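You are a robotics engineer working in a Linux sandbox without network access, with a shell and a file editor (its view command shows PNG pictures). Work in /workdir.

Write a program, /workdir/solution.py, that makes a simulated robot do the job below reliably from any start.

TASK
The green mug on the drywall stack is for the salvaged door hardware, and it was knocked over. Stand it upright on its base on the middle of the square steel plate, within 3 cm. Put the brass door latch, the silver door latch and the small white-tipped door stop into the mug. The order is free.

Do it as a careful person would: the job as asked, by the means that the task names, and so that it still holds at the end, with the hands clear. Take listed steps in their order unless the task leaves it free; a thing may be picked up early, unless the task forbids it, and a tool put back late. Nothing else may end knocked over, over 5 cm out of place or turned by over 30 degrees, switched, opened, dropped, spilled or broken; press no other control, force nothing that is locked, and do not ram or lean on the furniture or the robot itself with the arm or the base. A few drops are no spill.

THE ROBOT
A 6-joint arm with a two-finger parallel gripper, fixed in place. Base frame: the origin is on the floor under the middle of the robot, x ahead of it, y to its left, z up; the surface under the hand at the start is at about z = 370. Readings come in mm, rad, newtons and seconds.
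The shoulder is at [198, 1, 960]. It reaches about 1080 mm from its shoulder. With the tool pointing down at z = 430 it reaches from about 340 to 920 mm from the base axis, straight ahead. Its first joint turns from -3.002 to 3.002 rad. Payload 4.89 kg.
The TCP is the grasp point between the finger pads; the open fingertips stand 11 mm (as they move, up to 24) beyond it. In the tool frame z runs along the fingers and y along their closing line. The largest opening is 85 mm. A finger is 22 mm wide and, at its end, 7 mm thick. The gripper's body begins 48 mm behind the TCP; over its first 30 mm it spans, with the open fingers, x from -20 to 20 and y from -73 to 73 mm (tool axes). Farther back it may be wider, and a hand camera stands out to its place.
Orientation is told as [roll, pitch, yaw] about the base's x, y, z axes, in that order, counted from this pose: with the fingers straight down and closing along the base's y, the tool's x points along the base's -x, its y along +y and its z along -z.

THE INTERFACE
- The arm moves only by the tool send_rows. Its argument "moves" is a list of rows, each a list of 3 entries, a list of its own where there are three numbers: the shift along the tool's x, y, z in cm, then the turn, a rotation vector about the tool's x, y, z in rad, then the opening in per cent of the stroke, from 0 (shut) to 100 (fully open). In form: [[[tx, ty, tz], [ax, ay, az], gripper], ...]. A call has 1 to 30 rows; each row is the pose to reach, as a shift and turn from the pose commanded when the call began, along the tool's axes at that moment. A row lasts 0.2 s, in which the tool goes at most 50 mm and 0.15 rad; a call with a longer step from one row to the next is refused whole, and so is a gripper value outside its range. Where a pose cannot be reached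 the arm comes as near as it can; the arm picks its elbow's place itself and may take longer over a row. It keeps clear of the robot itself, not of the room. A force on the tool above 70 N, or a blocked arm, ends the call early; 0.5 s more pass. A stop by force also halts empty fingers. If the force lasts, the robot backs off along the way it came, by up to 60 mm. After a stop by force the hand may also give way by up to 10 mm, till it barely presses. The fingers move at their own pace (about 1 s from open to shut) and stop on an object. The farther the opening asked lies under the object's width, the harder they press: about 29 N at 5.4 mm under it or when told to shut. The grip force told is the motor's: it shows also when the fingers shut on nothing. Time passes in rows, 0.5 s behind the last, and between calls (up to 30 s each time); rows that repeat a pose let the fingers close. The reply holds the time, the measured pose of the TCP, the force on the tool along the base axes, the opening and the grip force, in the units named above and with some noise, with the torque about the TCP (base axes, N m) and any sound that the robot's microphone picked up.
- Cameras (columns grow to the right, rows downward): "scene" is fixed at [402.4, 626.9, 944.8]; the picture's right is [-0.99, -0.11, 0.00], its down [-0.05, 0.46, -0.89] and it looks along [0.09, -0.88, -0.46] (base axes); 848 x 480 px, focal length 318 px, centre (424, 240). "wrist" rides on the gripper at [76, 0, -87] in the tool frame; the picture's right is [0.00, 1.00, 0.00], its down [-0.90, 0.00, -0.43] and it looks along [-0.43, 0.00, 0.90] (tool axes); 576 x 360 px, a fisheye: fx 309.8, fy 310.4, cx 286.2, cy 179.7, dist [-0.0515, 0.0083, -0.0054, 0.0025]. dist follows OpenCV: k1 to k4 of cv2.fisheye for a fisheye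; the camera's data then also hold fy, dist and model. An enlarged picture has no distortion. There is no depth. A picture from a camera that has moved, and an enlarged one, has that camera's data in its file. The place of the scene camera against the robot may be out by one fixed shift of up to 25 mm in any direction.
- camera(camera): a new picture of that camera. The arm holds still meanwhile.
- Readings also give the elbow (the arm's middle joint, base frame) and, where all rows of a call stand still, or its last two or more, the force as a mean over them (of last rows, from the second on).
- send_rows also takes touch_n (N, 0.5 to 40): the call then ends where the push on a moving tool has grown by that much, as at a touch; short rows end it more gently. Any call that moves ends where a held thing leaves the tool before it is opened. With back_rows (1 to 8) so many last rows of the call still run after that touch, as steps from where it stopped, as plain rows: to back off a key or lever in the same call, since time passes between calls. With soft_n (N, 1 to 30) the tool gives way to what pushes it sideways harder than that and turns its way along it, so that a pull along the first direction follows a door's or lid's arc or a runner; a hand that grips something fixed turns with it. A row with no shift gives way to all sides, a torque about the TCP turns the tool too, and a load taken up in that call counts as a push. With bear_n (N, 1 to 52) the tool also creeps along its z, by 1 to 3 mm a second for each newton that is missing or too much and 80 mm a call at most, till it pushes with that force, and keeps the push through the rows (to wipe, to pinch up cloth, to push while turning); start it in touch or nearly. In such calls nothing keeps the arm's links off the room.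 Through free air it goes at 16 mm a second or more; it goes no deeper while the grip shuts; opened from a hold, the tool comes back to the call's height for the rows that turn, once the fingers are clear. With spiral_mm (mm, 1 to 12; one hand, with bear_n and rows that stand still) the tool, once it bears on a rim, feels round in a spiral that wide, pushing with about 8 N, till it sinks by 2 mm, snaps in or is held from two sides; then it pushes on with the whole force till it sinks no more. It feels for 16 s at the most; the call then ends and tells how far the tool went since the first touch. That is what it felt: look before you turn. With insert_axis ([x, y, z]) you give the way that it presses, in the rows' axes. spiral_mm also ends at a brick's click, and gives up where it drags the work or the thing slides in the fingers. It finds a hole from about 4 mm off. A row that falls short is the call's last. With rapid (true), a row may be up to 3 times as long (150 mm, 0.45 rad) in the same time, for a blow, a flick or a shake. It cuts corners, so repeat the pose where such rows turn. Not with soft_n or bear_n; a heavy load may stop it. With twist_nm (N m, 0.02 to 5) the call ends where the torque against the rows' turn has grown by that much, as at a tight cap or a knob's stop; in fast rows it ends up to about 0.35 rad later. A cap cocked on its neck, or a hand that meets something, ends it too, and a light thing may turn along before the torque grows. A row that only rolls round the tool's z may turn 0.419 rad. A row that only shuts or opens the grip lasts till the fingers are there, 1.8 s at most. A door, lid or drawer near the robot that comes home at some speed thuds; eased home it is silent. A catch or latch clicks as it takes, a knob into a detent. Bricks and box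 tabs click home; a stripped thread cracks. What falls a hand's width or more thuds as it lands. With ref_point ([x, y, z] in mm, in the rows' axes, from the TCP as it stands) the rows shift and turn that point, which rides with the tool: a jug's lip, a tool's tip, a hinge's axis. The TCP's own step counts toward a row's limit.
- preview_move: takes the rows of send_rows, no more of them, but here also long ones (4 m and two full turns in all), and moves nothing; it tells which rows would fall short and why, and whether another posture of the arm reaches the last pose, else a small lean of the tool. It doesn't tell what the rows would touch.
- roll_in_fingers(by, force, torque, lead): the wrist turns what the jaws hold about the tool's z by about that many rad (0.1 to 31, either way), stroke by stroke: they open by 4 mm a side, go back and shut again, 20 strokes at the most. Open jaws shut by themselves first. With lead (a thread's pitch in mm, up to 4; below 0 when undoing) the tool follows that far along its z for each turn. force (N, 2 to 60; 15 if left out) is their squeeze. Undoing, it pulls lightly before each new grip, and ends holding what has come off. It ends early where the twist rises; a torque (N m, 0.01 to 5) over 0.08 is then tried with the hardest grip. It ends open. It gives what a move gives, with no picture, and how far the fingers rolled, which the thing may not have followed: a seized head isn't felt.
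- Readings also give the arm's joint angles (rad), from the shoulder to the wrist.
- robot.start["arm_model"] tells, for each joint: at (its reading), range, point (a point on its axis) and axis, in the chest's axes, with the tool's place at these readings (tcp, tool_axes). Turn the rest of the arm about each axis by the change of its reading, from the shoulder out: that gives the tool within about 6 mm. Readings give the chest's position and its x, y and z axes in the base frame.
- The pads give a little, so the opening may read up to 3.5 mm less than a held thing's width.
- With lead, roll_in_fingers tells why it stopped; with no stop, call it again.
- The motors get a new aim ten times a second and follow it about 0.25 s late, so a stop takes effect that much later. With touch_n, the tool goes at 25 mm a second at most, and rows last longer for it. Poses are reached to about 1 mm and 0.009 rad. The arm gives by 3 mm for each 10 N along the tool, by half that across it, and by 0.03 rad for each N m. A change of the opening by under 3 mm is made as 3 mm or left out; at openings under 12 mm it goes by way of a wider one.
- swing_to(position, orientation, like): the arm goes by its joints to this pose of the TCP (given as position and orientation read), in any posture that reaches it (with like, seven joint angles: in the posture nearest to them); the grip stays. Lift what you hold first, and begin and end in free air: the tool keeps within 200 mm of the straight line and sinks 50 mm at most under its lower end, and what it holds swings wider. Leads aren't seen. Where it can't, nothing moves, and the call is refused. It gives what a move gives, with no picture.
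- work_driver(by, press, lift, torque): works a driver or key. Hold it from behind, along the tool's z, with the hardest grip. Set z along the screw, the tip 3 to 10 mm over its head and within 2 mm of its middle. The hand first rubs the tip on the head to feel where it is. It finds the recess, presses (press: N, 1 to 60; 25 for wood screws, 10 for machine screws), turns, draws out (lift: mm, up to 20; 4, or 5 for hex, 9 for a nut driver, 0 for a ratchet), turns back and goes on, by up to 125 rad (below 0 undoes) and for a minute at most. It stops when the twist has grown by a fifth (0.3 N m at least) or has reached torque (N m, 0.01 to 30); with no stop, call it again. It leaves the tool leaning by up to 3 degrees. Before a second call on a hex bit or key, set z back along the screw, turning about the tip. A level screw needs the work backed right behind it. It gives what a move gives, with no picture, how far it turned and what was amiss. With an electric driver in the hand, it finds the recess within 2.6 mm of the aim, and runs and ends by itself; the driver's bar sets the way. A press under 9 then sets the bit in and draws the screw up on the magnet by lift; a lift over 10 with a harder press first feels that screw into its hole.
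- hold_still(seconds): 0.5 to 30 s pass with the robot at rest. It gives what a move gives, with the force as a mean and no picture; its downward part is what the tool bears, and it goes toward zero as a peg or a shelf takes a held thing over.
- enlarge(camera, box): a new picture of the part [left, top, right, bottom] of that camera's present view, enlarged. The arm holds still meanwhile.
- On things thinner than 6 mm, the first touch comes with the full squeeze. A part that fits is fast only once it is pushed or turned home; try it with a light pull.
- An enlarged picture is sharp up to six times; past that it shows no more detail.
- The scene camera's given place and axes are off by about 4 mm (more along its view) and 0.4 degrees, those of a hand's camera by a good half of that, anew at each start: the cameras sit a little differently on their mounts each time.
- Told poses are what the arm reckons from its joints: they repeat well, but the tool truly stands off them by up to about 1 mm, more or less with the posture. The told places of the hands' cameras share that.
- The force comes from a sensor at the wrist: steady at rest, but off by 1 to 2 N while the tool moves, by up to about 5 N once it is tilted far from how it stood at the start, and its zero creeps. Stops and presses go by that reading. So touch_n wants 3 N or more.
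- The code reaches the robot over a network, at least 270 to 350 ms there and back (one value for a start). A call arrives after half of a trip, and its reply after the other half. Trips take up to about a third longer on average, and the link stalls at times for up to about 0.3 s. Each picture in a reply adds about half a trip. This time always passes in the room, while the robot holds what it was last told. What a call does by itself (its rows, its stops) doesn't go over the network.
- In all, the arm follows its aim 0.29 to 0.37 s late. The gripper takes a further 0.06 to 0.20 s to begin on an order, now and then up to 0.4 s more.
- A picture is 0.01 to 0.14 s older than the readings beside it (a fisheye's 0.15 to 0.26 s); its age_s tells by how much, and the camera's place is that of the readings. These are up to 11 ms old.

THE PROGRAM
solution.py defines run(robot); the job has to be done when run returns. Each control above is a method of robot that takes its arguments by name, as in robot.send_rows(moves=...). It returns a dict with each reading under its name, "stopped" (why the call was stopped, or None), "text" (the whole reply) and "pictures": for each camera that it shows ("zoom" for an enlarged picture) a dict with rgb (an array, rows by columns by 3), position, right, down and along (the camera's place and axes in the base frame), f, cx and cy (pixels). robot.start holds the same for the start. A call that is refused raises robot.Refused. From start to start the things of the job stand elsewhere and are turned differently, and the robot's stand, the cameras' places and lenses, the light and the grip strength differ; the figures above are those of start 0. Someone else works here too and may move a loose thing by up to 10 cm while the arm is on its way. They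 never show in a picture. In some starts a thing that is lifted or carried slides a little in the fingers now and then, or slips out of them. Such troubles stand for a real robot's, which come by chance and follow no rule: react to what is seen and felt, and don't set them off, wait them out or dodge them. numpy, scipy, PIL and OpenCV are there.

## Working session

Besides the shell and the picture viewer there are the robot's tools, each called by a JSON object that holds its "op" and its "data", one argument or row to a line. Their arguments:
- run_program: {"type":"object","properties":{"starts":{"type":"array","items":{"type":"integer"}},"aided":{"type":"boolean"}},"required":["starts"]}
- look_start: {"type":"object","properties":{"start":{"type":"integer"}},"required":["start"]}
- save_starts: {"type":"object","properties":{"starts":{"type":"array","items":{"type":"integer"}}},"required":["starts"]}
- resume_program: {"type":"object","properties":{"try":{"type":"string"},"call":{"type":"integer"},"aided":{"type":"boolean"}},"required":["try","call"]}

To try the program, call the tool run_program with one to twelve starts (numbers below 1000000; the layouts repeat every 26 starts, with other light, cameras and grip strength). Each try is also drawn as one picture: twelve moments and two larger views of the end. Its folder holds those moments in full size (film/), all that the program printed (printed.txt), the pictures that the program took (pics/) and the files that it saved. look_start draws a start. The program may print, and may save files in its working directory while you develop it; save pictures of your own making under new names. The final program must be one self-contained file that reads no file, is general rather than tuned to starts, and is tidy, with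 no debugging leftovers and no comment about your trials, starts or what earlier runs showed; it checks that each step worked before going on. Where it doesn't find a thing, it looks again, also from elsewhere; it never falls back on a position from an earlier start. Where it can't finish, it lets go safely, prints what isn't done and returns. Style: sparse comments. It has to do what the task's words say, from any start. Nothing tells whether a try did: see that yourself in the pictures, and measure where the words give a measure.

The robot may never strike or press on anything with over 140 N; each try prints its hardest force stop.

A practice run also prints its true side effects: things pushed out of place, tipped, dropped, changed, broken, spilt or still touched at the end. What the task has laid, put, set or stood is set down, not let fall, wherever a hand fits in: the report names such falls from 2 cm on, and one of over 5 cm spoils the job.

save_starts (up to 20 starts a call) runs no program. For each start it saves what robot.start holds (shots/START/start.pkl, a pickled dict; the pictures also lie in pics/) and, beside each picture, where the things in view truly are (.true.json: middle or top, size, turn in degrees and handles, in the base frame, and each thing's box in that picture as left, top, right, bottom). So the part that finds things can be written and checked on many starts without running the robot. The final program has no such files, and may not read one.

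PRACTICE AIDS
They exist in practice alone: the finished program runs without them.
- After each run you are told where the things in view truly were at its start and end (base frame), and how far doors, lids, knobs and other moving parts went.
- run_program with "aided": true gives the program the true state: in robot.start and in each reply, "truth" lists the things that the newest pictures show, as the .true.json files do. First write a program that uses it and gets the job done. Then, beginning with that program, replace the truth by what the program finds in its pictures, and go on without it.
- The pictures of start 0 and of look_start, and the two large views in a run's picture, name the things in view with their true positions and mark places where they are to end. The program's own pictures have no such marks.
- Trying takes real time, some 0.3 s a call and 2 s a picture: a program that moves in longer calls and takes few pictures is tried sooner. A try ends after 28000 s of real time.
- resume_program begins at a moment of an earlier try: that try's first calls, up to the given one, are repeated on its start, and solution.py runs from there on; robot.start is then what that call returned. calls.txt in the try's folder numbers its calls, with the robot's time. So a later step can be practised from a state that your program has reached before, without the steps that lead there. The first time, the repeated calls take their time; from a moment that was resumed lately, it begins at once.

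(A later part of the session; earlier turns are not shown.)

View /workdir/pics/g.jpg

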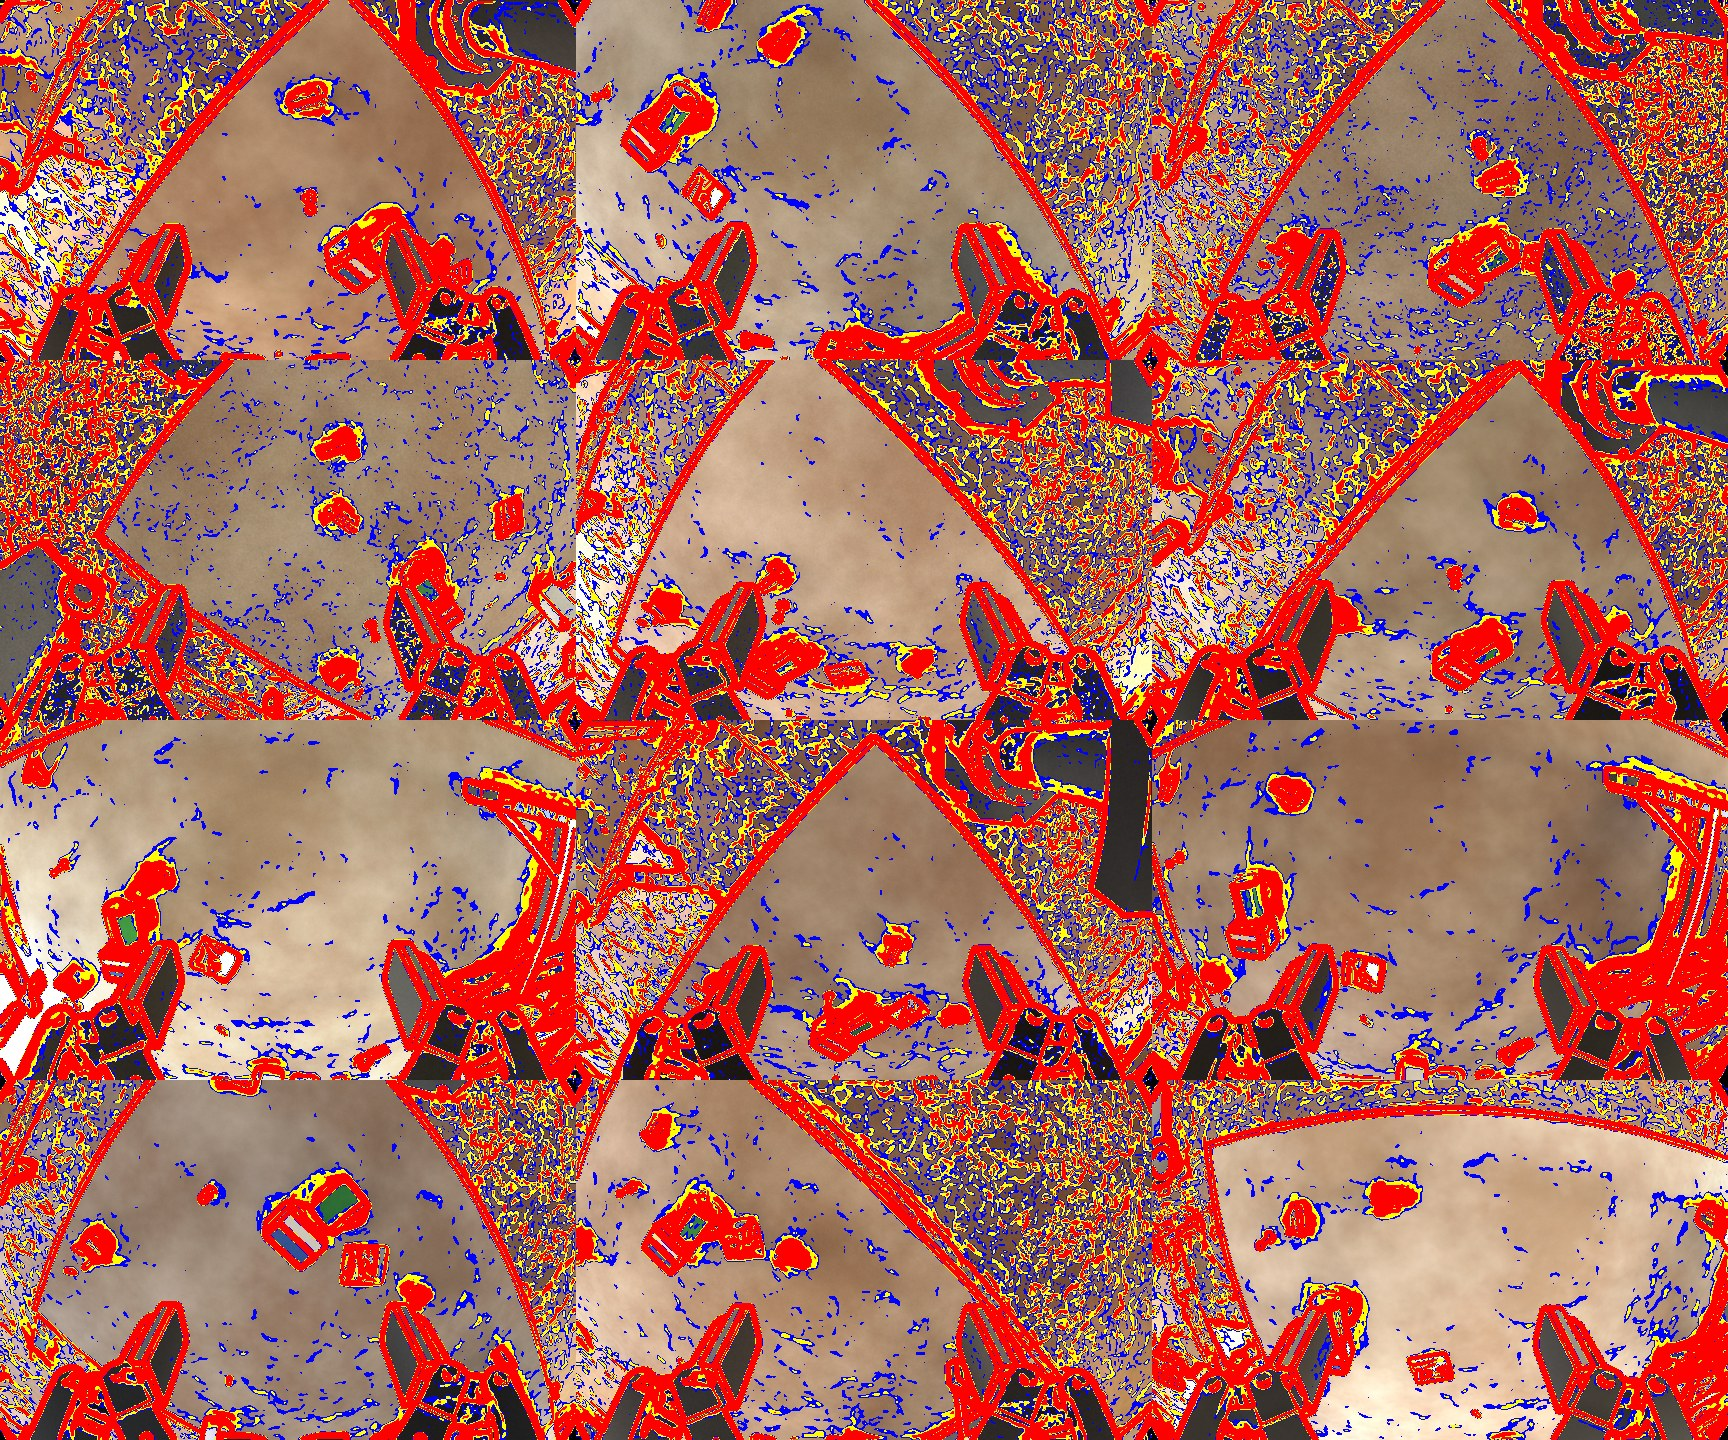

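```bash
cd /workdir; ls; ls src runs; wc -l src/*.py
```

```text
dev.py
grid.py
mock.py
mont.py
pics
runs
shots
solution.py
src
start0
t1.py
t2.py
t3.py
t4.py
t5.py
t6.py
tab.py
runs:
002_start1
004_start0
005_start9
006_start24
007_start24
008_start24
008_start50

src:
cam.py
e1.py
e2.py
e3.py
exp_motion.py
hand.py
kin.py
shapes.py
view.py
x_room.py
   37 src/cam.py
   22 src/e1.py
   19 src/e2.py
  148 src/e3.py
   62 src/exp_motion.py
  109 src/hand.py
  160 src/kin.py
  148 src/shapes.py
   70 src/view.py
   19 src/x_room.py
  794 total
```

```bash
cd /workdir; cat src/kin.py src/shapes.py
```

```text
"""Stand the green mug on the steel plate, with both door latches and the door stop in it."""
from itertools import product

import cv2
import numpy as np
from scipy import ndimage, optimize
from scipy.spatial.transform import Rotation as Rot

TOP = 370.0  # height of the drywall stack
EX, EY, EZ = np.eye(3)
DOWN = np.diag([-1.0, 1.0, -1.0])
rad = np.radians
norm = np.linalg.norm


class Trouble(Exception):
    """A step didn't work."""


# ---------------------------------------------------------------- geometry

def unit(v):
    v = np.asarray(v, float)
    return v / np.maximum(norm(v, axis=-1, keepdims=True), 1e-12)


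def turn(axis, angle):
    return Rot.from_rotvec(unit(axis) * angle).as_matrix()


def heading(angle):
    return np.array([np.cos(angle), np.sin(angle), 0.0])


def bearing(v):
    return np.arctan2(v[1], v[0])


def wrap(angle):
    return (angle + np.pi) % (2 * np.pi) - np.pi


def between(a, b):
    return np.arccos(np.clip(unit(a) @ unit(b), -1, 1))


class Pose:
    def __init__(self, p=(0, 0, 0), R=np.eye(3)):
        self.p, self.R = np.array(p, float), R
        self.x, self.y, self.z = R.T

    @staticmethod
    def facing(p, z, x):
        z = unit(z)
        y = unit(np.cross(z, x))
        return Pose(p, np.stack([np.cross(y, z), y, z], 1))

    def __matmul__(self, other):
        return Pose(self.p + self.R @ other.p, self.R @ other.R)

    def __add__(self, shift):
        return Pose(self.p + shift, self.R)

    def __call__(self, points):
        return points @ self.R.T + self.p

    def inv(self):
        return Pose(-self.p @ self.R, self.R.T)

    def turned(self, axis, angle, about=None):
        about, R = self.p if about is None else about, turn(axis, angle)
        return Pose(about + R @ (self.p - about), R @ self.R)

    def gap(self, other):
        return norm(self.p - other.p), np.arccos(np.clip((np.sum(self.R * other.R) - 1) / 2, -1, 1))

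    def toward(self, other, t):
        v = Rot.from_matrix(self.R.T @ other.R).as_rotvec()
        return Pose(self.p + (other.p - self.p) * t, self.R @ Rot.from_rotvec(v * t).as_matrix())


def line(a, b, step=8.0, swing=0.06):
    far, angle = a.gap(b)
    n = int(max(far / step, angle / swing)) + 1
    return [a.toward(b, (i + 1) / n) for i in range(n)]


class Arm:
    """Closed-form kinematics, elbow up, with the lengths of the robot's own model."""

    def __init__(self, start):
        model, real = start["arm_model"], [0, 1, 3, 4, 5, 6]
        pt, ax = np.array(model["point"])[real], np.array(model["axis"])[real]
        self.low, self.high = np.array(model["range"])[real].T
        self.base = np.array(start["chest position"]) + [pt[0, 0], pt[0, 1], pt[1, 2]]
        self.upper = norm(np.cross(pt[2] - pt[1], ax[1]))
        self.fore = norm(np.cross(pt[3] - pt[2], ax[1]))
        self.side = (pt[4] - pt[0]) @ ax[1]
        self.wrist = abs((pt[5] - pt[3]) @ ax[4])
        self.hand = (np.array(model["tcp"]) - pt[4]) @ ax[5]

    def joints(self, pose):
        """Joint angles for a TCP pose, or None where it is out of reach."""
        w = pose.p - self.hand * pose.z - self.base
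        out = np.hypot(w[0], w[1])
        if out < self.side + 20:
            return None
        q1 = bearing(w) - np.arcsin(self.side / out)
        f, n = heading(q1), heading(q1 + np.pi / 2)
        u = unit(np.cross(pose.z, n))
        w = w - self.wrist * u
        a, b = w @ f, w[2]
        c = (a * a + b * b - self.upper ** 2 - self.fore ** 2) / (2 * self.upper * self.fore)
        if abs(c) > 1:
            return None
        q3 = np.arccos(c)
        q2 = np.arctan2(a, b) - np.arctan2(self.fore * np.sin(q3), self.upper + self.fore * c)
        q4 = q2 + q3 - np.arctan2(-u[2], u @ f)
        q6 = np.arctan2(pose.y @ u, -pose.x @ u)
        return np.array([q1, q2, q3, q4, between(pose.z, n), q6])

    def slack(self, pose):
        """Angle left to the nearest joint stop or wrist singularity; below 0 out of reach."""
        q = self.joints(pose)
        if q is None:
            return -1.0
        return min((q - self.low).min(), (self.high - q).min(), q[4] - 0.25, 2.89 - q[4])

    def wrist_angles(self, pose):
        q = self.joints(pose)
        return np.array([q[1] + q[2] - q[3], q[4], q[5]])

    def pose_at(self, p, wrist):
        """The tool at p with the given wrist pitch, bend and roll."""
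        pitch, bend, roll = wrist
        v = p - self.base
        offset = (self.side + self.hand * np.cos(bend)) / np.hypot(v[0], v[1])
        q1 = bearing(v) - np.arcsin(np.clip(offset, -1, 1))
        f, n = heading(q1), heading(q1 + np.pi / 2)
        u = f * np.cos(pitch) - EZ * np.sin(pitch)
        z = np.cross(n, u) * np.sin(bend) + n * np.cos(bend)
        return Pose.facing(p, z, -u * np.cos(roll) - np.cross(z, u) * np.sin(roll))

    def links(self, pose):
        """Points along the wrist and the forearm."""
        q = self.joints(pose)
        f, n = heading(q[0]), heading(q[0] + np.pi / 2)
        u = unit(np.cross(pose.z, n))
        third = pose.p - self.hand * pose.z
        second = third - self.wrist * u
        first = second - (self.side - 7) * n
        elbow = first - self.fore * (np.sin(q[1] + q[2]) * f + np.cos(q[1] + q[2]) * EZ)
        legs = [(third - 15 * pose.z, third), (third, second - 15 * u), (second, first - 15 * n), (first, elbow)]
        return np.vstack([np.linspace(a, b, 5) for a, b in legs])

    def reach(self, p):
        return norm((p - self.base)[..., :2], axis=-1)

    def outward(self, p):
        return bearing(p - self.base)


# ---------------------------------------------------------------- shapes

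def span(a, b, step):
    return np.linspace(a, b, int(np.ceil(abs(b - a) / step)) + 1)


def circle(r, z, n):
    a = np.arange(n) * 2 * np.pi / n
    return np.stack([r * np.cos(a), r * np.sin(a), np.full(n, z)], 1)


class Box:
    def __init__(self, x, y, z):
        self.lo, self.hi = np.sort(np.array([x, y, z], float)).T

    def distance(self, pts):
        d = np.maximum(self.lo - pts, pts - self.hi)
        return norm(np.maximum(d, 0), axis=-1) + np.minimum(d.max(-1), 0)

    def skin(self, step):
        pts = np.array(list(product(*(span(a, b, step) for a, b in zip(self.lo, self.hi)))))
        return pts[self.distance(pts) > -1e-6]

    def edges(self, eye, step):
        """Points, directions and weights of the edges that face the eye."""
        ends = np.array([self.lo, self.hi])
        for k, s, t in product(range(3), (0, 1), (0, 1)):
            i, j = (k + 1) % 3, (k + 2) % 3
            lit = int((eye[i] > ends[s, i]) == s) + int((eye[j] > ends[t, j]) == t)
            if lit and self.hi[k] - self.lo[k] > 4:
                along = span(self.lo[k] + 1.5, self.hi[k] - 1.5, step)
                pts = np.zeros((len(along), 3))
                pts[:, k], pts[:, i], pts[:, j] = along, ends[s, i], ends[t, j]
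                yield pts, np.tile(np.eye(3)[k], (len(pts), 1)), 1.0 if lit == 1 else 0.4


class Rod:
    """A round part along z, with radius r0 at z0 and r1 at z1; hollow inside `bore`."""

    def __init__(self, z0, z1, r0, r1=None, bore=0.0):
        self.z0, self.z1, self.r0, self.r1, self.bore = z0, z1, r0, r1 or r0, bore

    def radius(self, z):
        return np.interp(z, [self.z0, self.z1], [self.r0, self.r1])

    def distance(self, pts):
        z = pts[..., 2]
        a = np.hypot(pts[..., 0], pts[..., 1]) - self.radius(z)
        if self.bore:
            a = np.maximum(a, self.bore - self.r1 - a)
        b = np.maximum(self.z0 - z, z - self.z1)
        return np.hypot(np.maximum(a, 0), np.maximum(b, 0)) + np.minimum(np.maximum(a, b), 0)

    def skin(self, step):
        n = max(8, int(6.3 * self.r0 / step))
        return np.vstack([circle(self.radius(z), z, n) for z in span(self.z0, self.z1, step)])

    def edges(self, eye, step):
        z = span(self.z0 + 1.5, self.z1 - 1.5, step)
        spread = np.arccos(min(1.0, self.r0 / max(np.hypot(eye[0], eye[1]), 1e-6)))
        for side in (-1, 1) if spread > 0.5 else ():
            pts = np.outer(self.radius(z), heading(bearing(eye) + side * spread)) + np.outer(z, EZ)
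            yield pts, np.tile(EZ, (len(z), 1)), 1.0
        for r, z, cap_lit in ((self.r0, self.z0, eye[2] < self.z0), (self.r1, self.z1, eye[2] > self.z1)):
            pts = circle(r, z, max(12, int(6.3 * r / step)))
            side_lit = pts[:, :2] @ eye[:2] > r * r
            for part, weight in ((side_lit != cap_lit, 1.0), (side_lit & cap_lit, 0.4)):
                yield pts[part], np.cross(EZ, pts[part]) / r, weight


class Wire:
    """A bent round bar through the given points."""

    def __init__(self, points, r):
        points = np.array(points, float)
        self.beads = np.vstack([np.linspace(a, b, int(norm(b - a) / 5) + 2) for a, b in zip(points, points[1:])])
        self.r = r

    def distance(self, pts):
        return norm(pts[..., None, :] - self.beads, axis=-1).min(-1) - self.r

    def skin(self, step):
        return (self.beads[::2, None] + self.r * np.vstack([np.eye(3), -np.eye(3)])).reshape(-1, 3)


class Shape:
    def __init__(self, *parts):
        self.parts = parts
        self.skin = np.vstack([part.skin(8.0) for part in parts])
        self.size = norm(self.skin, axis=1).max()

    def distance(self, pts):
        return np.min([part.distance(pts) for part in self.parts], axis=0)


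# Each shape has its middle at the origin and its long axis along z.
RIM, FLOOR, BORE = 47.5, -41.0, 35.0
MUG = Shape(Rod(-RIM, RIM, 37.5, 39.0, bore=BORE), Rod(-RIM, FLOOR, 37.5),
            Wire([(40, 0, 26), (53, 0, 30), (66, 0, 23), (72, 0, 6), (66, 0, -13), (53, 0, -27), (40, 0, -32)], 5.5))
FACE = 26.5
LATCH = Shape(Rod(-37, 24, 10.8), Box((-12.5, 12.5), (-28, 28), (24, FACE)), Box((-7, 7), (-7, 7), (FACE, 37)))
STOP = Shape(Rod(-27, -20, 13, 11), Rod(-20, 15, 4.5), Rod(15, 27, 7))
PLATE = Shape(Box((-50, 50), (-50, 50), (-1.5, 1.5)))


class Thing:
    def __init__(self, name, shape):
        self.name, self.shape = name, shape
        self.pose = None

    def upright(self):
        return self.pose.z[2] > 0.97


OPEN = 85.0


def tip(width):
    """How far the fingertips stand beyond the TCP at this opening."""
    return np.sqrt(57.5 ** 2 - (width / 2 - 5.7) ** 2) - 33.0


def fingers(width):
    h, t = width / 2, tip(width)
    return [Box((-x, x), (s * (h + a), s * (h + b)), (t - c, t - d))
            for s in (-1, 1)
            for x, a, b, c, d in ((11, 0, 7.5, 37.5, 0), (9, 7.5, 13.5, 39, 7), (13.5, 0, 20, 57, 39), (13.5, 20, 32, 57, 43))]


HAND_BODY = np.vstack([part.skin(14.0) for part in (
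    Box((-18, 18), (-22, 22), (-62, -49)), Box((-19, 19), (-43, 43), (-104, -62)), Rod(-230, -100, 43),
    Box((60, 104), (-17, 17), (-122, -80)), Box((-59, -40), (-18, 18), (-126, -80)))])
HANDS = {}


def hand_points(width):
    """Points on the outside of the hand, in the tool frame."""
    width = round(width)
    if width not in HANDS:
        h, t = width / 2, tip(width)
        links = [np.linspace((x, s * a, b), (x, s * c, d), 6) + r * way
                 for s in (-1, 1)
                 for half, r, a, b, c, d in ((19.5, 6, 13, -77, h + 7.5, t - 48), (9, 8, 56 + h / 7, -66 - h / 2, h + 25, t - 53))
                 for x in (-half, half) for way in (EY, -EY, EZ)]
        HANDS[width] = np.vstack([part.skin(6.0) for part in fingers(width)] + links + [HAND_BODY])
    return HANDS[width]
```

```bash
cd /workdir; cat src/hand.py src/view.py src/x_room.py src/e3.py dev.py
```

```text
# ---------------------------------------------------------------- the hand

class Hand:
    """Moves the tool along paths that keep clear of what is known of the room."""

    def __init__(self, robot, room):
        self.robot, self.room, self.arm = robot, room, Arm(robot.start)
        self.asked = OPEN
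        self.held = self.hold = None
        self.read(robot.start)

    def read(self, reply):
        self.at = Pose(reply["position"], Rot.from_euler("xyz", reply["orientation"]).as_matrix() @ DOWN)
        self.width, self.force = reply["width"], np.array(reply["ft_force"])
        return reply

    def clearance(self, pose, width=None, load=None, skip=()):
        """Least distance of hand, load and arm from the room; below 0 where the pose is out of reach."""
        if self.arm.slack(pose) < 0.015:
            return -100.0
        if load is None and self.held:
            load = self.held, self.hold
        pts = hand_points(min(self.width, OPEN) if width is None else width)
        if load:
            pts, skip = np.vstack([pts, load[1](load[0].shape.skin)]), (*skip, load[0])
        return min(self.room.distance(pose(pts), skip), self.room.distance(self.arm.links(pose), skip) - 55)

    def follow(self, poses, **options):
        """Sends the poses as rows. Returns False where a touch that was asked for ended them."""
        for i in range(0, len(poses), 30):
            here, grip = self.at.inv(), min(100.0, self.asked / OPEN * 100)
            steps = [here @ pose for pose in poses[i:i + 30]]
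            rows = [[(s.p / 10).tolist(), Rot.from_matrix(s.R).as_rotvec().tolist(), grip] for s in steps]
            reply = self.read(self.robot.send_rows(moves=rows, **options))
            log("rows", len(rows), options, (self.at.p - poses[min(i + 29, len(poses) - 1)].p).round(1), reply["stopped"] and reply["stopped"][:40], self.force, self.width)
            if self.held and self.width < 3:
                lost, self.held = self.held, None
                lost.pose = None
                raise Trouble(f"the {lost.name} slipped out of the fingers")
            if reply["stopped"]:
                if "touch_n" in options:
                    return False
                raise Trouble(f"the arm was stopped: {reply['stopped']}")
        return True

    def pace(self, path, step, swing):
        """Spaces rows along a path, easing in and out."""
        path = [self.at] + path
        cost = np.cumsum([0] + [max(np.divide(a.gap(b), (step, swing))) + 1e-9 for a, b in zip(path, path[1:])])
        n = int(cost[-1] + 2)
        speed = np.minimum(1, np.minimum(np.arange(1, n + 1), np.arange(n, 0, -1)) * 0.4)
        marks = np.interp(np.cumsum(speed) / speed.sum() * cost[-1], cost, np.arange(len(path)))
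        legs = np.minimum(marks.astype(int), len(path) - 2)
        return [path[i].toward(path[i + 1], m - i) for i, m in zip(legs, marks)]

    def move(self, goal, step=15.0):
        self.follow(self.pace([goal], step, 0.1))

    def feel(self, goal, newtons, step=2.0):
        """Goes slowly to the goal. Returns True if something was touched on the way."""
        return not self.follow(line(self.at, goal, step, 0.02), touch_n=newtons)

    def route(self, start, goal, margin=18.0, **what):
        """The lowest clear way up, across and down from start to goal, or None."""
        if min(self.arm.slack(start), self.arm.slack(goal)) < 0:
            return None
        a, b = self.arm.wrist_angles(start), self.arm.wrist_angles(goal)
        ends = [min(margin, self.clearance(end, **what) - 1.5) for end in (start, goal)]
        n = int(max(norm(goal.p - start.p) / 20, np.abs(b - a).sum() / 0.15)) + 2
        t = np.linspace(0, 1, n + 1)[:, None]
        straight = start.p + (goal.p - start.p) * t
        radius = self.arm.reach(start.p) + (self.arm.reach(goal.p) - self.arm.reach(start.p)) * t
        outward = unit((straight - self.arm.base) * [1, 1, 0])
        around = (self.arm.base + radius * outward) * [1, 1, 0] + straight * EZ
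        inward = straight - 100 * np.sin(np.pi * t) * outward
        low = min(start.p[2], goal.p[2])
        for height, track in product(low + np.array([0, 15, 30, 50, 75, 100, 140, 190, 260]), (straight, around, inward)):
            across = [self.arm.pose_at(np.array([x, y, max(z, height)]), a + (b - a) * s) for (x, y, z), s in zip(track, t)]
            rise, sink = line(start, across[0], 15), line(across[-1], goal, 15)
            checks = [(pose, min(margin, ends[0] + 4 * i, ends[1] + 4 * (n - i))) for i, pose in enumerate(across)]
            checks += [(pose, ends[0]) for pose in rise] + [(pose, ends[1]) for pose in sink]
            if all(self.clearance(pose, **what) >= need for pose, need in checks[2::5] + checks):
                return rise + across[1:] + sink
        return None

    def travel(self, goal):
        path = self.route(self.at, goal)
        if path is None:
            raise Trouble("found no clear way")
        self.follow(self.pace(path, *((25.0, 0.1) if self.held else (40.0, 0.125))))

    def jaws(self, width):
        self.asked = width
        self.follow([self.at])

    def take(self, thing, width):
        """Shuts the fingers and checks that they stand at the thing's width."""
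        self.jaws(0.0)
        if not width - 5 < self.width < width + 3:
            raise Trouble(f"missed the {thing.name}")
        hold = self.at.inv() @ thing.pose
        self.held, self.hold = thing, hold

    def let_go(self, width):
        thing, self.held = self.held, None
        thing.pose = self.at @ self.hold
        self.jaws(width)


# ---------------------------------------------------------------- pictures

class View:
    """A picture with its lens and place."""

    def __init__(self, pic, fix=Pose()):
        self.rgb = np.ascontiguousarray(pic["rgb"][..., :3])
        axes = Rot.from_matrix(np.array([pic["right"], pic["down"], pic["along"]]).T).as_matrix()
        self.pose = Pose(pic["position"], axes) @ fix
        self.f = np.array([pic["f"], pic.get("fy", pic["f"])])
        self.c = np.array([pic["cx"], pic["cy"]])
        self.lens = np.array(pic["dist"]) if pic.get("model") == "fisheye" else None
        self.size = np.array(self.rgb.shape[1::-1])
        self.hidden = np.zeros(self.rgb.shape[:2], bool)
        self.log = np.log(self.rgb.astype(np.float32) + 12)
        self.slopes = {}

    def bend(self, a):
        k, s = self.lens, a * a
        return a * (1 + s * (k[0] + s * (k[1] + s * (k[2] + s * k[3]))))

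    def project(self, pts):
        v = (pts - self.pose.p) @ self.pose.R
        if self.lens is None:
            return v[..., :2] / np.maximum(v[..., 2:], 1e-3) * self.f + self.c
        r = np.hypot(v[..., :1], v[..., 1:2]) + 1e-9
        return v[..., :2] / r * self.bend(np.arctan2(r, v[..., 2:])) * self.f + self.c

    def at_height(self, px, z):
        v = (np.asarray(px, float) - self.c) / self.f
        r = norm(v, axis=-1, keepdims=True) + 1e-9
        a = np.arctan(r)
        for _ in range(0 if self.lens is None else 10):
            a = a + r - self.bend(a)
        ray = np.concatenate([v / r * np.sin(a), np.cos(a)], -1) @ self.pose.R.T
        return self.pose.p + ray * (z - self.pose.p[2]) / np.minimum(ray[..., 2:], -1e-3)

    def sample(self, image, px, how=cv2.INTER_LINEAR, outside=0):
        flat = px.reshape(-1, px.shape[-2], 2).astype(np.float32)
        out = cv2.remap(image, flat, None, how, borderMode=cv2.BORDER_CONSTANT, borderValue=outside)
        return out.reshape(px.shape[:-1] + image.shape[2:])

    def shows(self, px):
        return self.sample(self.hidden.view(np.uint8), px, cv2.INTER_NEAREST, 1) == 0

    def slope(self, blur):
        """Relative change of each colour per pixel, along columns and rows."""
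        if blur not in self.slopes:
            soft = cv2.GaussianBlur(self.log, None, blur)
            self.slopes[blur] = [cv2.Sobel(soft, -1, *way) / 8 for way in ((1, 0), (0, 1))]
        return self.slopes[blur]

    def outline(self, clouds, grow=0):
        """Mask of the convex outlines of some point clouds."""
        mask = np.zeros(self.hidden.shape, np.uint8)
        for pts in clouds:
            px = np.clip(self.project(pts), -5000, 5000) * 8
            cv2.fillConvexPoly(mask, cv2.convexHull(px.astype(np.int32)), 1, shift=3)
        return grown(mask, grow)

    def green(self):
        r, g, b = cv2.GaussianBlur(self.log, None, 1.0).transpose(2, 0, 1)
        return (g - r > 0.15) & (g - b > 0.2) & ~self.hidden


def grown(mask, pixels):
    size = 2 * int(round(pixels)) + 1
    return cv2.dilate(mask.astype(np.uint8), cv2.getStructuringElement(cv2.MORPH_ELLIPSE, (size, size))) > 0


def log(*a):
    if a[4] is None and not a[2]: return
    print(*a)


class Room:
    def __init__(self):
        self.things = []

    def distance(self, pts, skip=()):
        d = min(pts[:, 2].min() - TOP, np.hypot(pts[:, 0], pts[:, 1]).min() - 170)
        for thing in self.things:
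            if thing.pose is not None and thing not in skip:
                near = pts[norm(pts - thing.pose.p, axis=1) < thing.shape.size + 80]
                if len(near):
                    d = min(d, thing.shape.distance(thing.pose.inv()(near)).min())
        return d


def pointing(p, way, tilt, side):
    return Pose.facing(p, np.sin(tilt) * way - np.cos(tilt) * EZ, side * (np.cos(tilt) * way + np.sin(tilt) * EZ))


def settle(pose, width, gap=3.0):
    low = pose(hand_points(width))[:, 2].min()
    return pose + EZ * max(0, TOP + gap - low)


class Exp:
    def __init__(self, robot):
        np.set_printoptions(precision=2, suppress=True, linewidth=150)
        self.robot = robot
        self.room = Room()
        self.h = Hand(robot, self.room)
        self.mug, self.stop, self.plate = Thing('mug', MUG), Thing('stop', STOP), Thing('plate', PLATE)
        self.latches = []
        for t in robot.start['truth']:
            c, yaw = np.array(t['centre']), rad(t['yaw'])
            if t['name'] == 'mug':
                x = unit(np.array(t['handles'][0]) - c); x = heading(yaw) * np.cos(0.48) - EZ * np.sin(0.48)
                self.mug.pose = Pose.facing(c - 19 * x, heading(yaw + np.pi / 2), x)
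                box = Thing('box', Shape(Box((-55, 55), (-35, 35), (-42, 42))))
                box.pose = Pose(self.mug.pose.p - self.mug.pose.z * 92 - heading(yaw) * 12, turn(EZ, yaw))
            if t['name'] == 'door stop': self.stop.pose = Pose(c)
            if t['name'].startswith('square'): self.plate.pose = Pose(c, turn(EZ, yaw))
            if t['name'] == 'door latch':
                l = Thing('latch', LATCH); l.pose = Pose.facing(c, heading(yaw) + 0.02 * EZ, EZ); self.latches.append(l)
        self.room.things = [self.mug, self.stop, self.plate, box] + self.latches

    def weigh(self):
        pass

    def truth(self):
        r = self.robot.camera(camera='wrist')
        print('   ', '; '.join(f"{t['name']} {t['centre']} y{t.get('yaw')} t{t.get('tilt')}" for t in r['truth'] if t['name'][:4] in ('mug', 'door')))

    def pick(self, thing, grasps, opening, width, back=50):
        h = self.h
        for g in grasps:
            pre = g + -back * g.z
            if h.clearance(g, opening, skip=[thing]) > 2 and h.clearance(pre, opening) > 5 and h.arm.slack(g) > 0.02: break
        else: raise Trouble('no grasp')
        print('grasp', thing.name, g.p, g.z, g.x, h.clearance(g, opening))
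        h.asked = opening
        h.travel(pre)
        h.move(g + -20 * g.z); h.feel(g, 6, 3); self.weigh()
        h.take(thing, width); self.weigh()
        h.move(h.at + 25 * EZ); self.weigh(); self.truth()

    def put(self, targets, opening, back=50):
        h = self.h
        for t in targets:
            g = t @ h.hold.inv()
            if h.clearance(g + 4 * EZ) > 2 and h.arm.slack(g) > 0.02 and h.route(h.at, g + 20 * EZ): break
        else: raise Trouble('no place')
        h.travel(g + 20 * EZ); h.move(g + 6 * EZ); h.feel(g + -5 * EZ, 4, 1.2)
        print('down at', h.at.p - g.p)
        thing = h.held; h.let_go(opening); thing.pose = t; h.move(h.at + -back * h.at.z); self.truth()

    def peek(self):
        h = self.h
        c = self.mug.pose.p
        az = h.arm.outward(c)
        h.asked = 85
        h.travel(pointing(c + 150 * EZ + 22 * heading(az), heading(az), -0.445, -1))
        self.robot.enlarge(camera='wrist', box=[206, 100, 366, 260]); self.truth()

    def insert(self, target, opening, over=1.0):
        h = self.h
        thing = h.held
        g = target @ h.hold.inv()
        up = self.mug.pose.p[2] + RIM + 20 - target(thing.shape.skin)[:, 2].min()
        stop = 0
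        while min(MUG.distance(self.mug.pose.inv()((g + stop * EZ)(hand_points(w)))).min() for w in (opening, h.width)) < 1.5: stop += 1
        print('insert', thing.name, 'short by', stop, 'clear', h.clearance(g + stop * EZ, skip=[self.mug]), h.arm.slack(g))
        h.travel(g + up * EZ); self.truth()
        t = h.feel(g + (stop if stop else -over) * EZ, 4, 2.5)
        print('touched', t, 'down at', h.at.p - g.p); self.truth()
        h.let_go(opening); thing.pose = None
        h.move(h.at + 12 * unit(EZ - h.at.z), 6); h.move(h.at + 50 * EZ)
        self.peek()



    def refresh(self, thing, near):
        r = self.robot.camera(camera='scene')
        t = min((t for t in r['truth'] if t['name'] == 'door latch'), key=lambda t: norm(np.array(t['centre']) - near))
        print('refresh', t)
        thing.pose = Pose.facing(t['centre'], heading(rad(t['yaw'])) + 0.02 * EZ, EZ)

    def again(self, thing, step):
        for _ in range(3):
            try:
                return step()
            except Trouble as t:
                print('TROUBLE', t)
                self.h.jaws(44); self.h.move(self.h.at + 40 * EZ)
                self.refresh(thing, self.h.at.p)


def run(robot):
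    E = Exp(robot); h = E.h; mug = E.mug
    d = -mug.pose.z
    E.pick(mug, [pointing(mug.pose.p - d * 22.5 + 3 * EZ, d, rad(45), s) for s in (-1, 1)], 85, 78)
    spot = np.array([620, 260, TOP + RIM])
    E.put([Pose(spot, turn(EZ, rad(a))) for a in (0, 30, -30, 60, -60, 90, -90, 120, 150, 180)], 85)
    e = heading(h.arm.outward(spot) + np.pi / 2)
    floor = mug.pose.p + FLOOR * EZ
    s = E.stop
    E.pick(s, [pointing(s.pose.p + EZ * (27 - 10 + tip(14)), -e, 0, k) for k in (1, -1)], 36, 14)
    E.insert(Pose(floor + 27 * EZ - 13 * e, s.pose.R), 20)
    a, b = E.latches
    spot2 = np.array([560, 90, TOP + 12])

    def first():
        if a.pose.z @ e < 0.9:
            E.pick(a, [settle(pointing(a.pose.p + EZ * 10, unit(a.pose.z * [1, 1, 0]), 0, k), 22) for k in (1, -1)], 44, 22)
            E.put([Pose.facing(spot2, e + 0.02 * EZ, EZ)], 40)
        w = unit(a.pose.z * [1, 1, 0])
        g = pointing(a.pose.p - 24 * w, w, rad(55), 1); g = settle(g + g.z * (8 - tip(22)), 22)
        E.pick(a, [g], 44, 22)
        lean = rad(9)
        ax = -(np.cos(lean) * EZ + np.sin(lean) * e)
        E.insert(Pose.facing(floor - 4 * e - 37 * ax + 1.5 * EZ, ax, e), 27)
    E.again(a, first)

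    def second():
        way = -unit(b.pose.z * [1, 1, 0]); t = rad(20)
        gs = []
        for k in (1, -1):
            g = settle(pointing(b.pose.p - EZ * 10, way, t, k), 14)
            pts = b.pose.inv()(g(np.vstack([f.skin(3) for f in fingers(14)])))
            gs.append(g + way * (pts[pts[:, 0] < 13, 2].min() - FACE))
        E.pick(b, gs, 32, 14)
        f = heading(bearing(e) - rad(110))
        ax = unit(61 * EZ - 19 * f)
        targets = [Pose.facing(floor + 19 * f + 37 * ax + 16 * EZ, ax, k * w) for w in (f, e, np.cross(EZ, e)) for k in (1, -1)]
        targets = [t for t in targets if h.clearance(t @ h.hold.inv() + 100 * EZ) > 10 and h.clearance(t @ h.hold.inv(), skip=[mug]) > 10]
        E.insert(targets[0], 24)
    E.again(b, second)
    w = heading(h.arm.outward(E.plate.pose.p))
    E.pick(mug, [pointing(mug.pose.p + 28 * EZ, heading(bearing(mug.pose.x) + rad(a)), rad(33), -1) for a in (0, 20, -20, 40, -40)], 85, 78)
    hz = unit(h.at.z * [1, 1, 0])
    E.put([Pose(E.plate.pose.p + 49 * EZ, turn(EZ, bearing(w) + rad(a) - bearing(hz)) @ mug.pose.R) for a in (0, -5, 5, -10, 10)], 85)
    robot.camera(camera='scene')
import json, glob, pickle, sys, time
for _f in ('kin','shapes','view','room','find'):
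    try: exec(open(f'/workdir/src/{_f}.py').read())
    except FileNotFoundError: pass
np.set_printoptions(precision=2,suppress=True,linewidth=170)
def loadpic(f):
    d=json.load(open(f[:-4]+'.json')); d['rgb']=cv2.imread(f)[:,:,::-1].copy(); return d
def load(f): return View(loadpic(f))
def mont(ims,n,f='pics/g.jpg'):
    ims=list(ims)
    while len(ims)%n: ims.append(np.zeros_like(ims[0]))
    cv2.imwrite('/workdir/'+f,np.vstack([np.hstack(ims[i:i+n]) for i in range(0,len(ims),n)])[:,:,::-1],[1,88])
```

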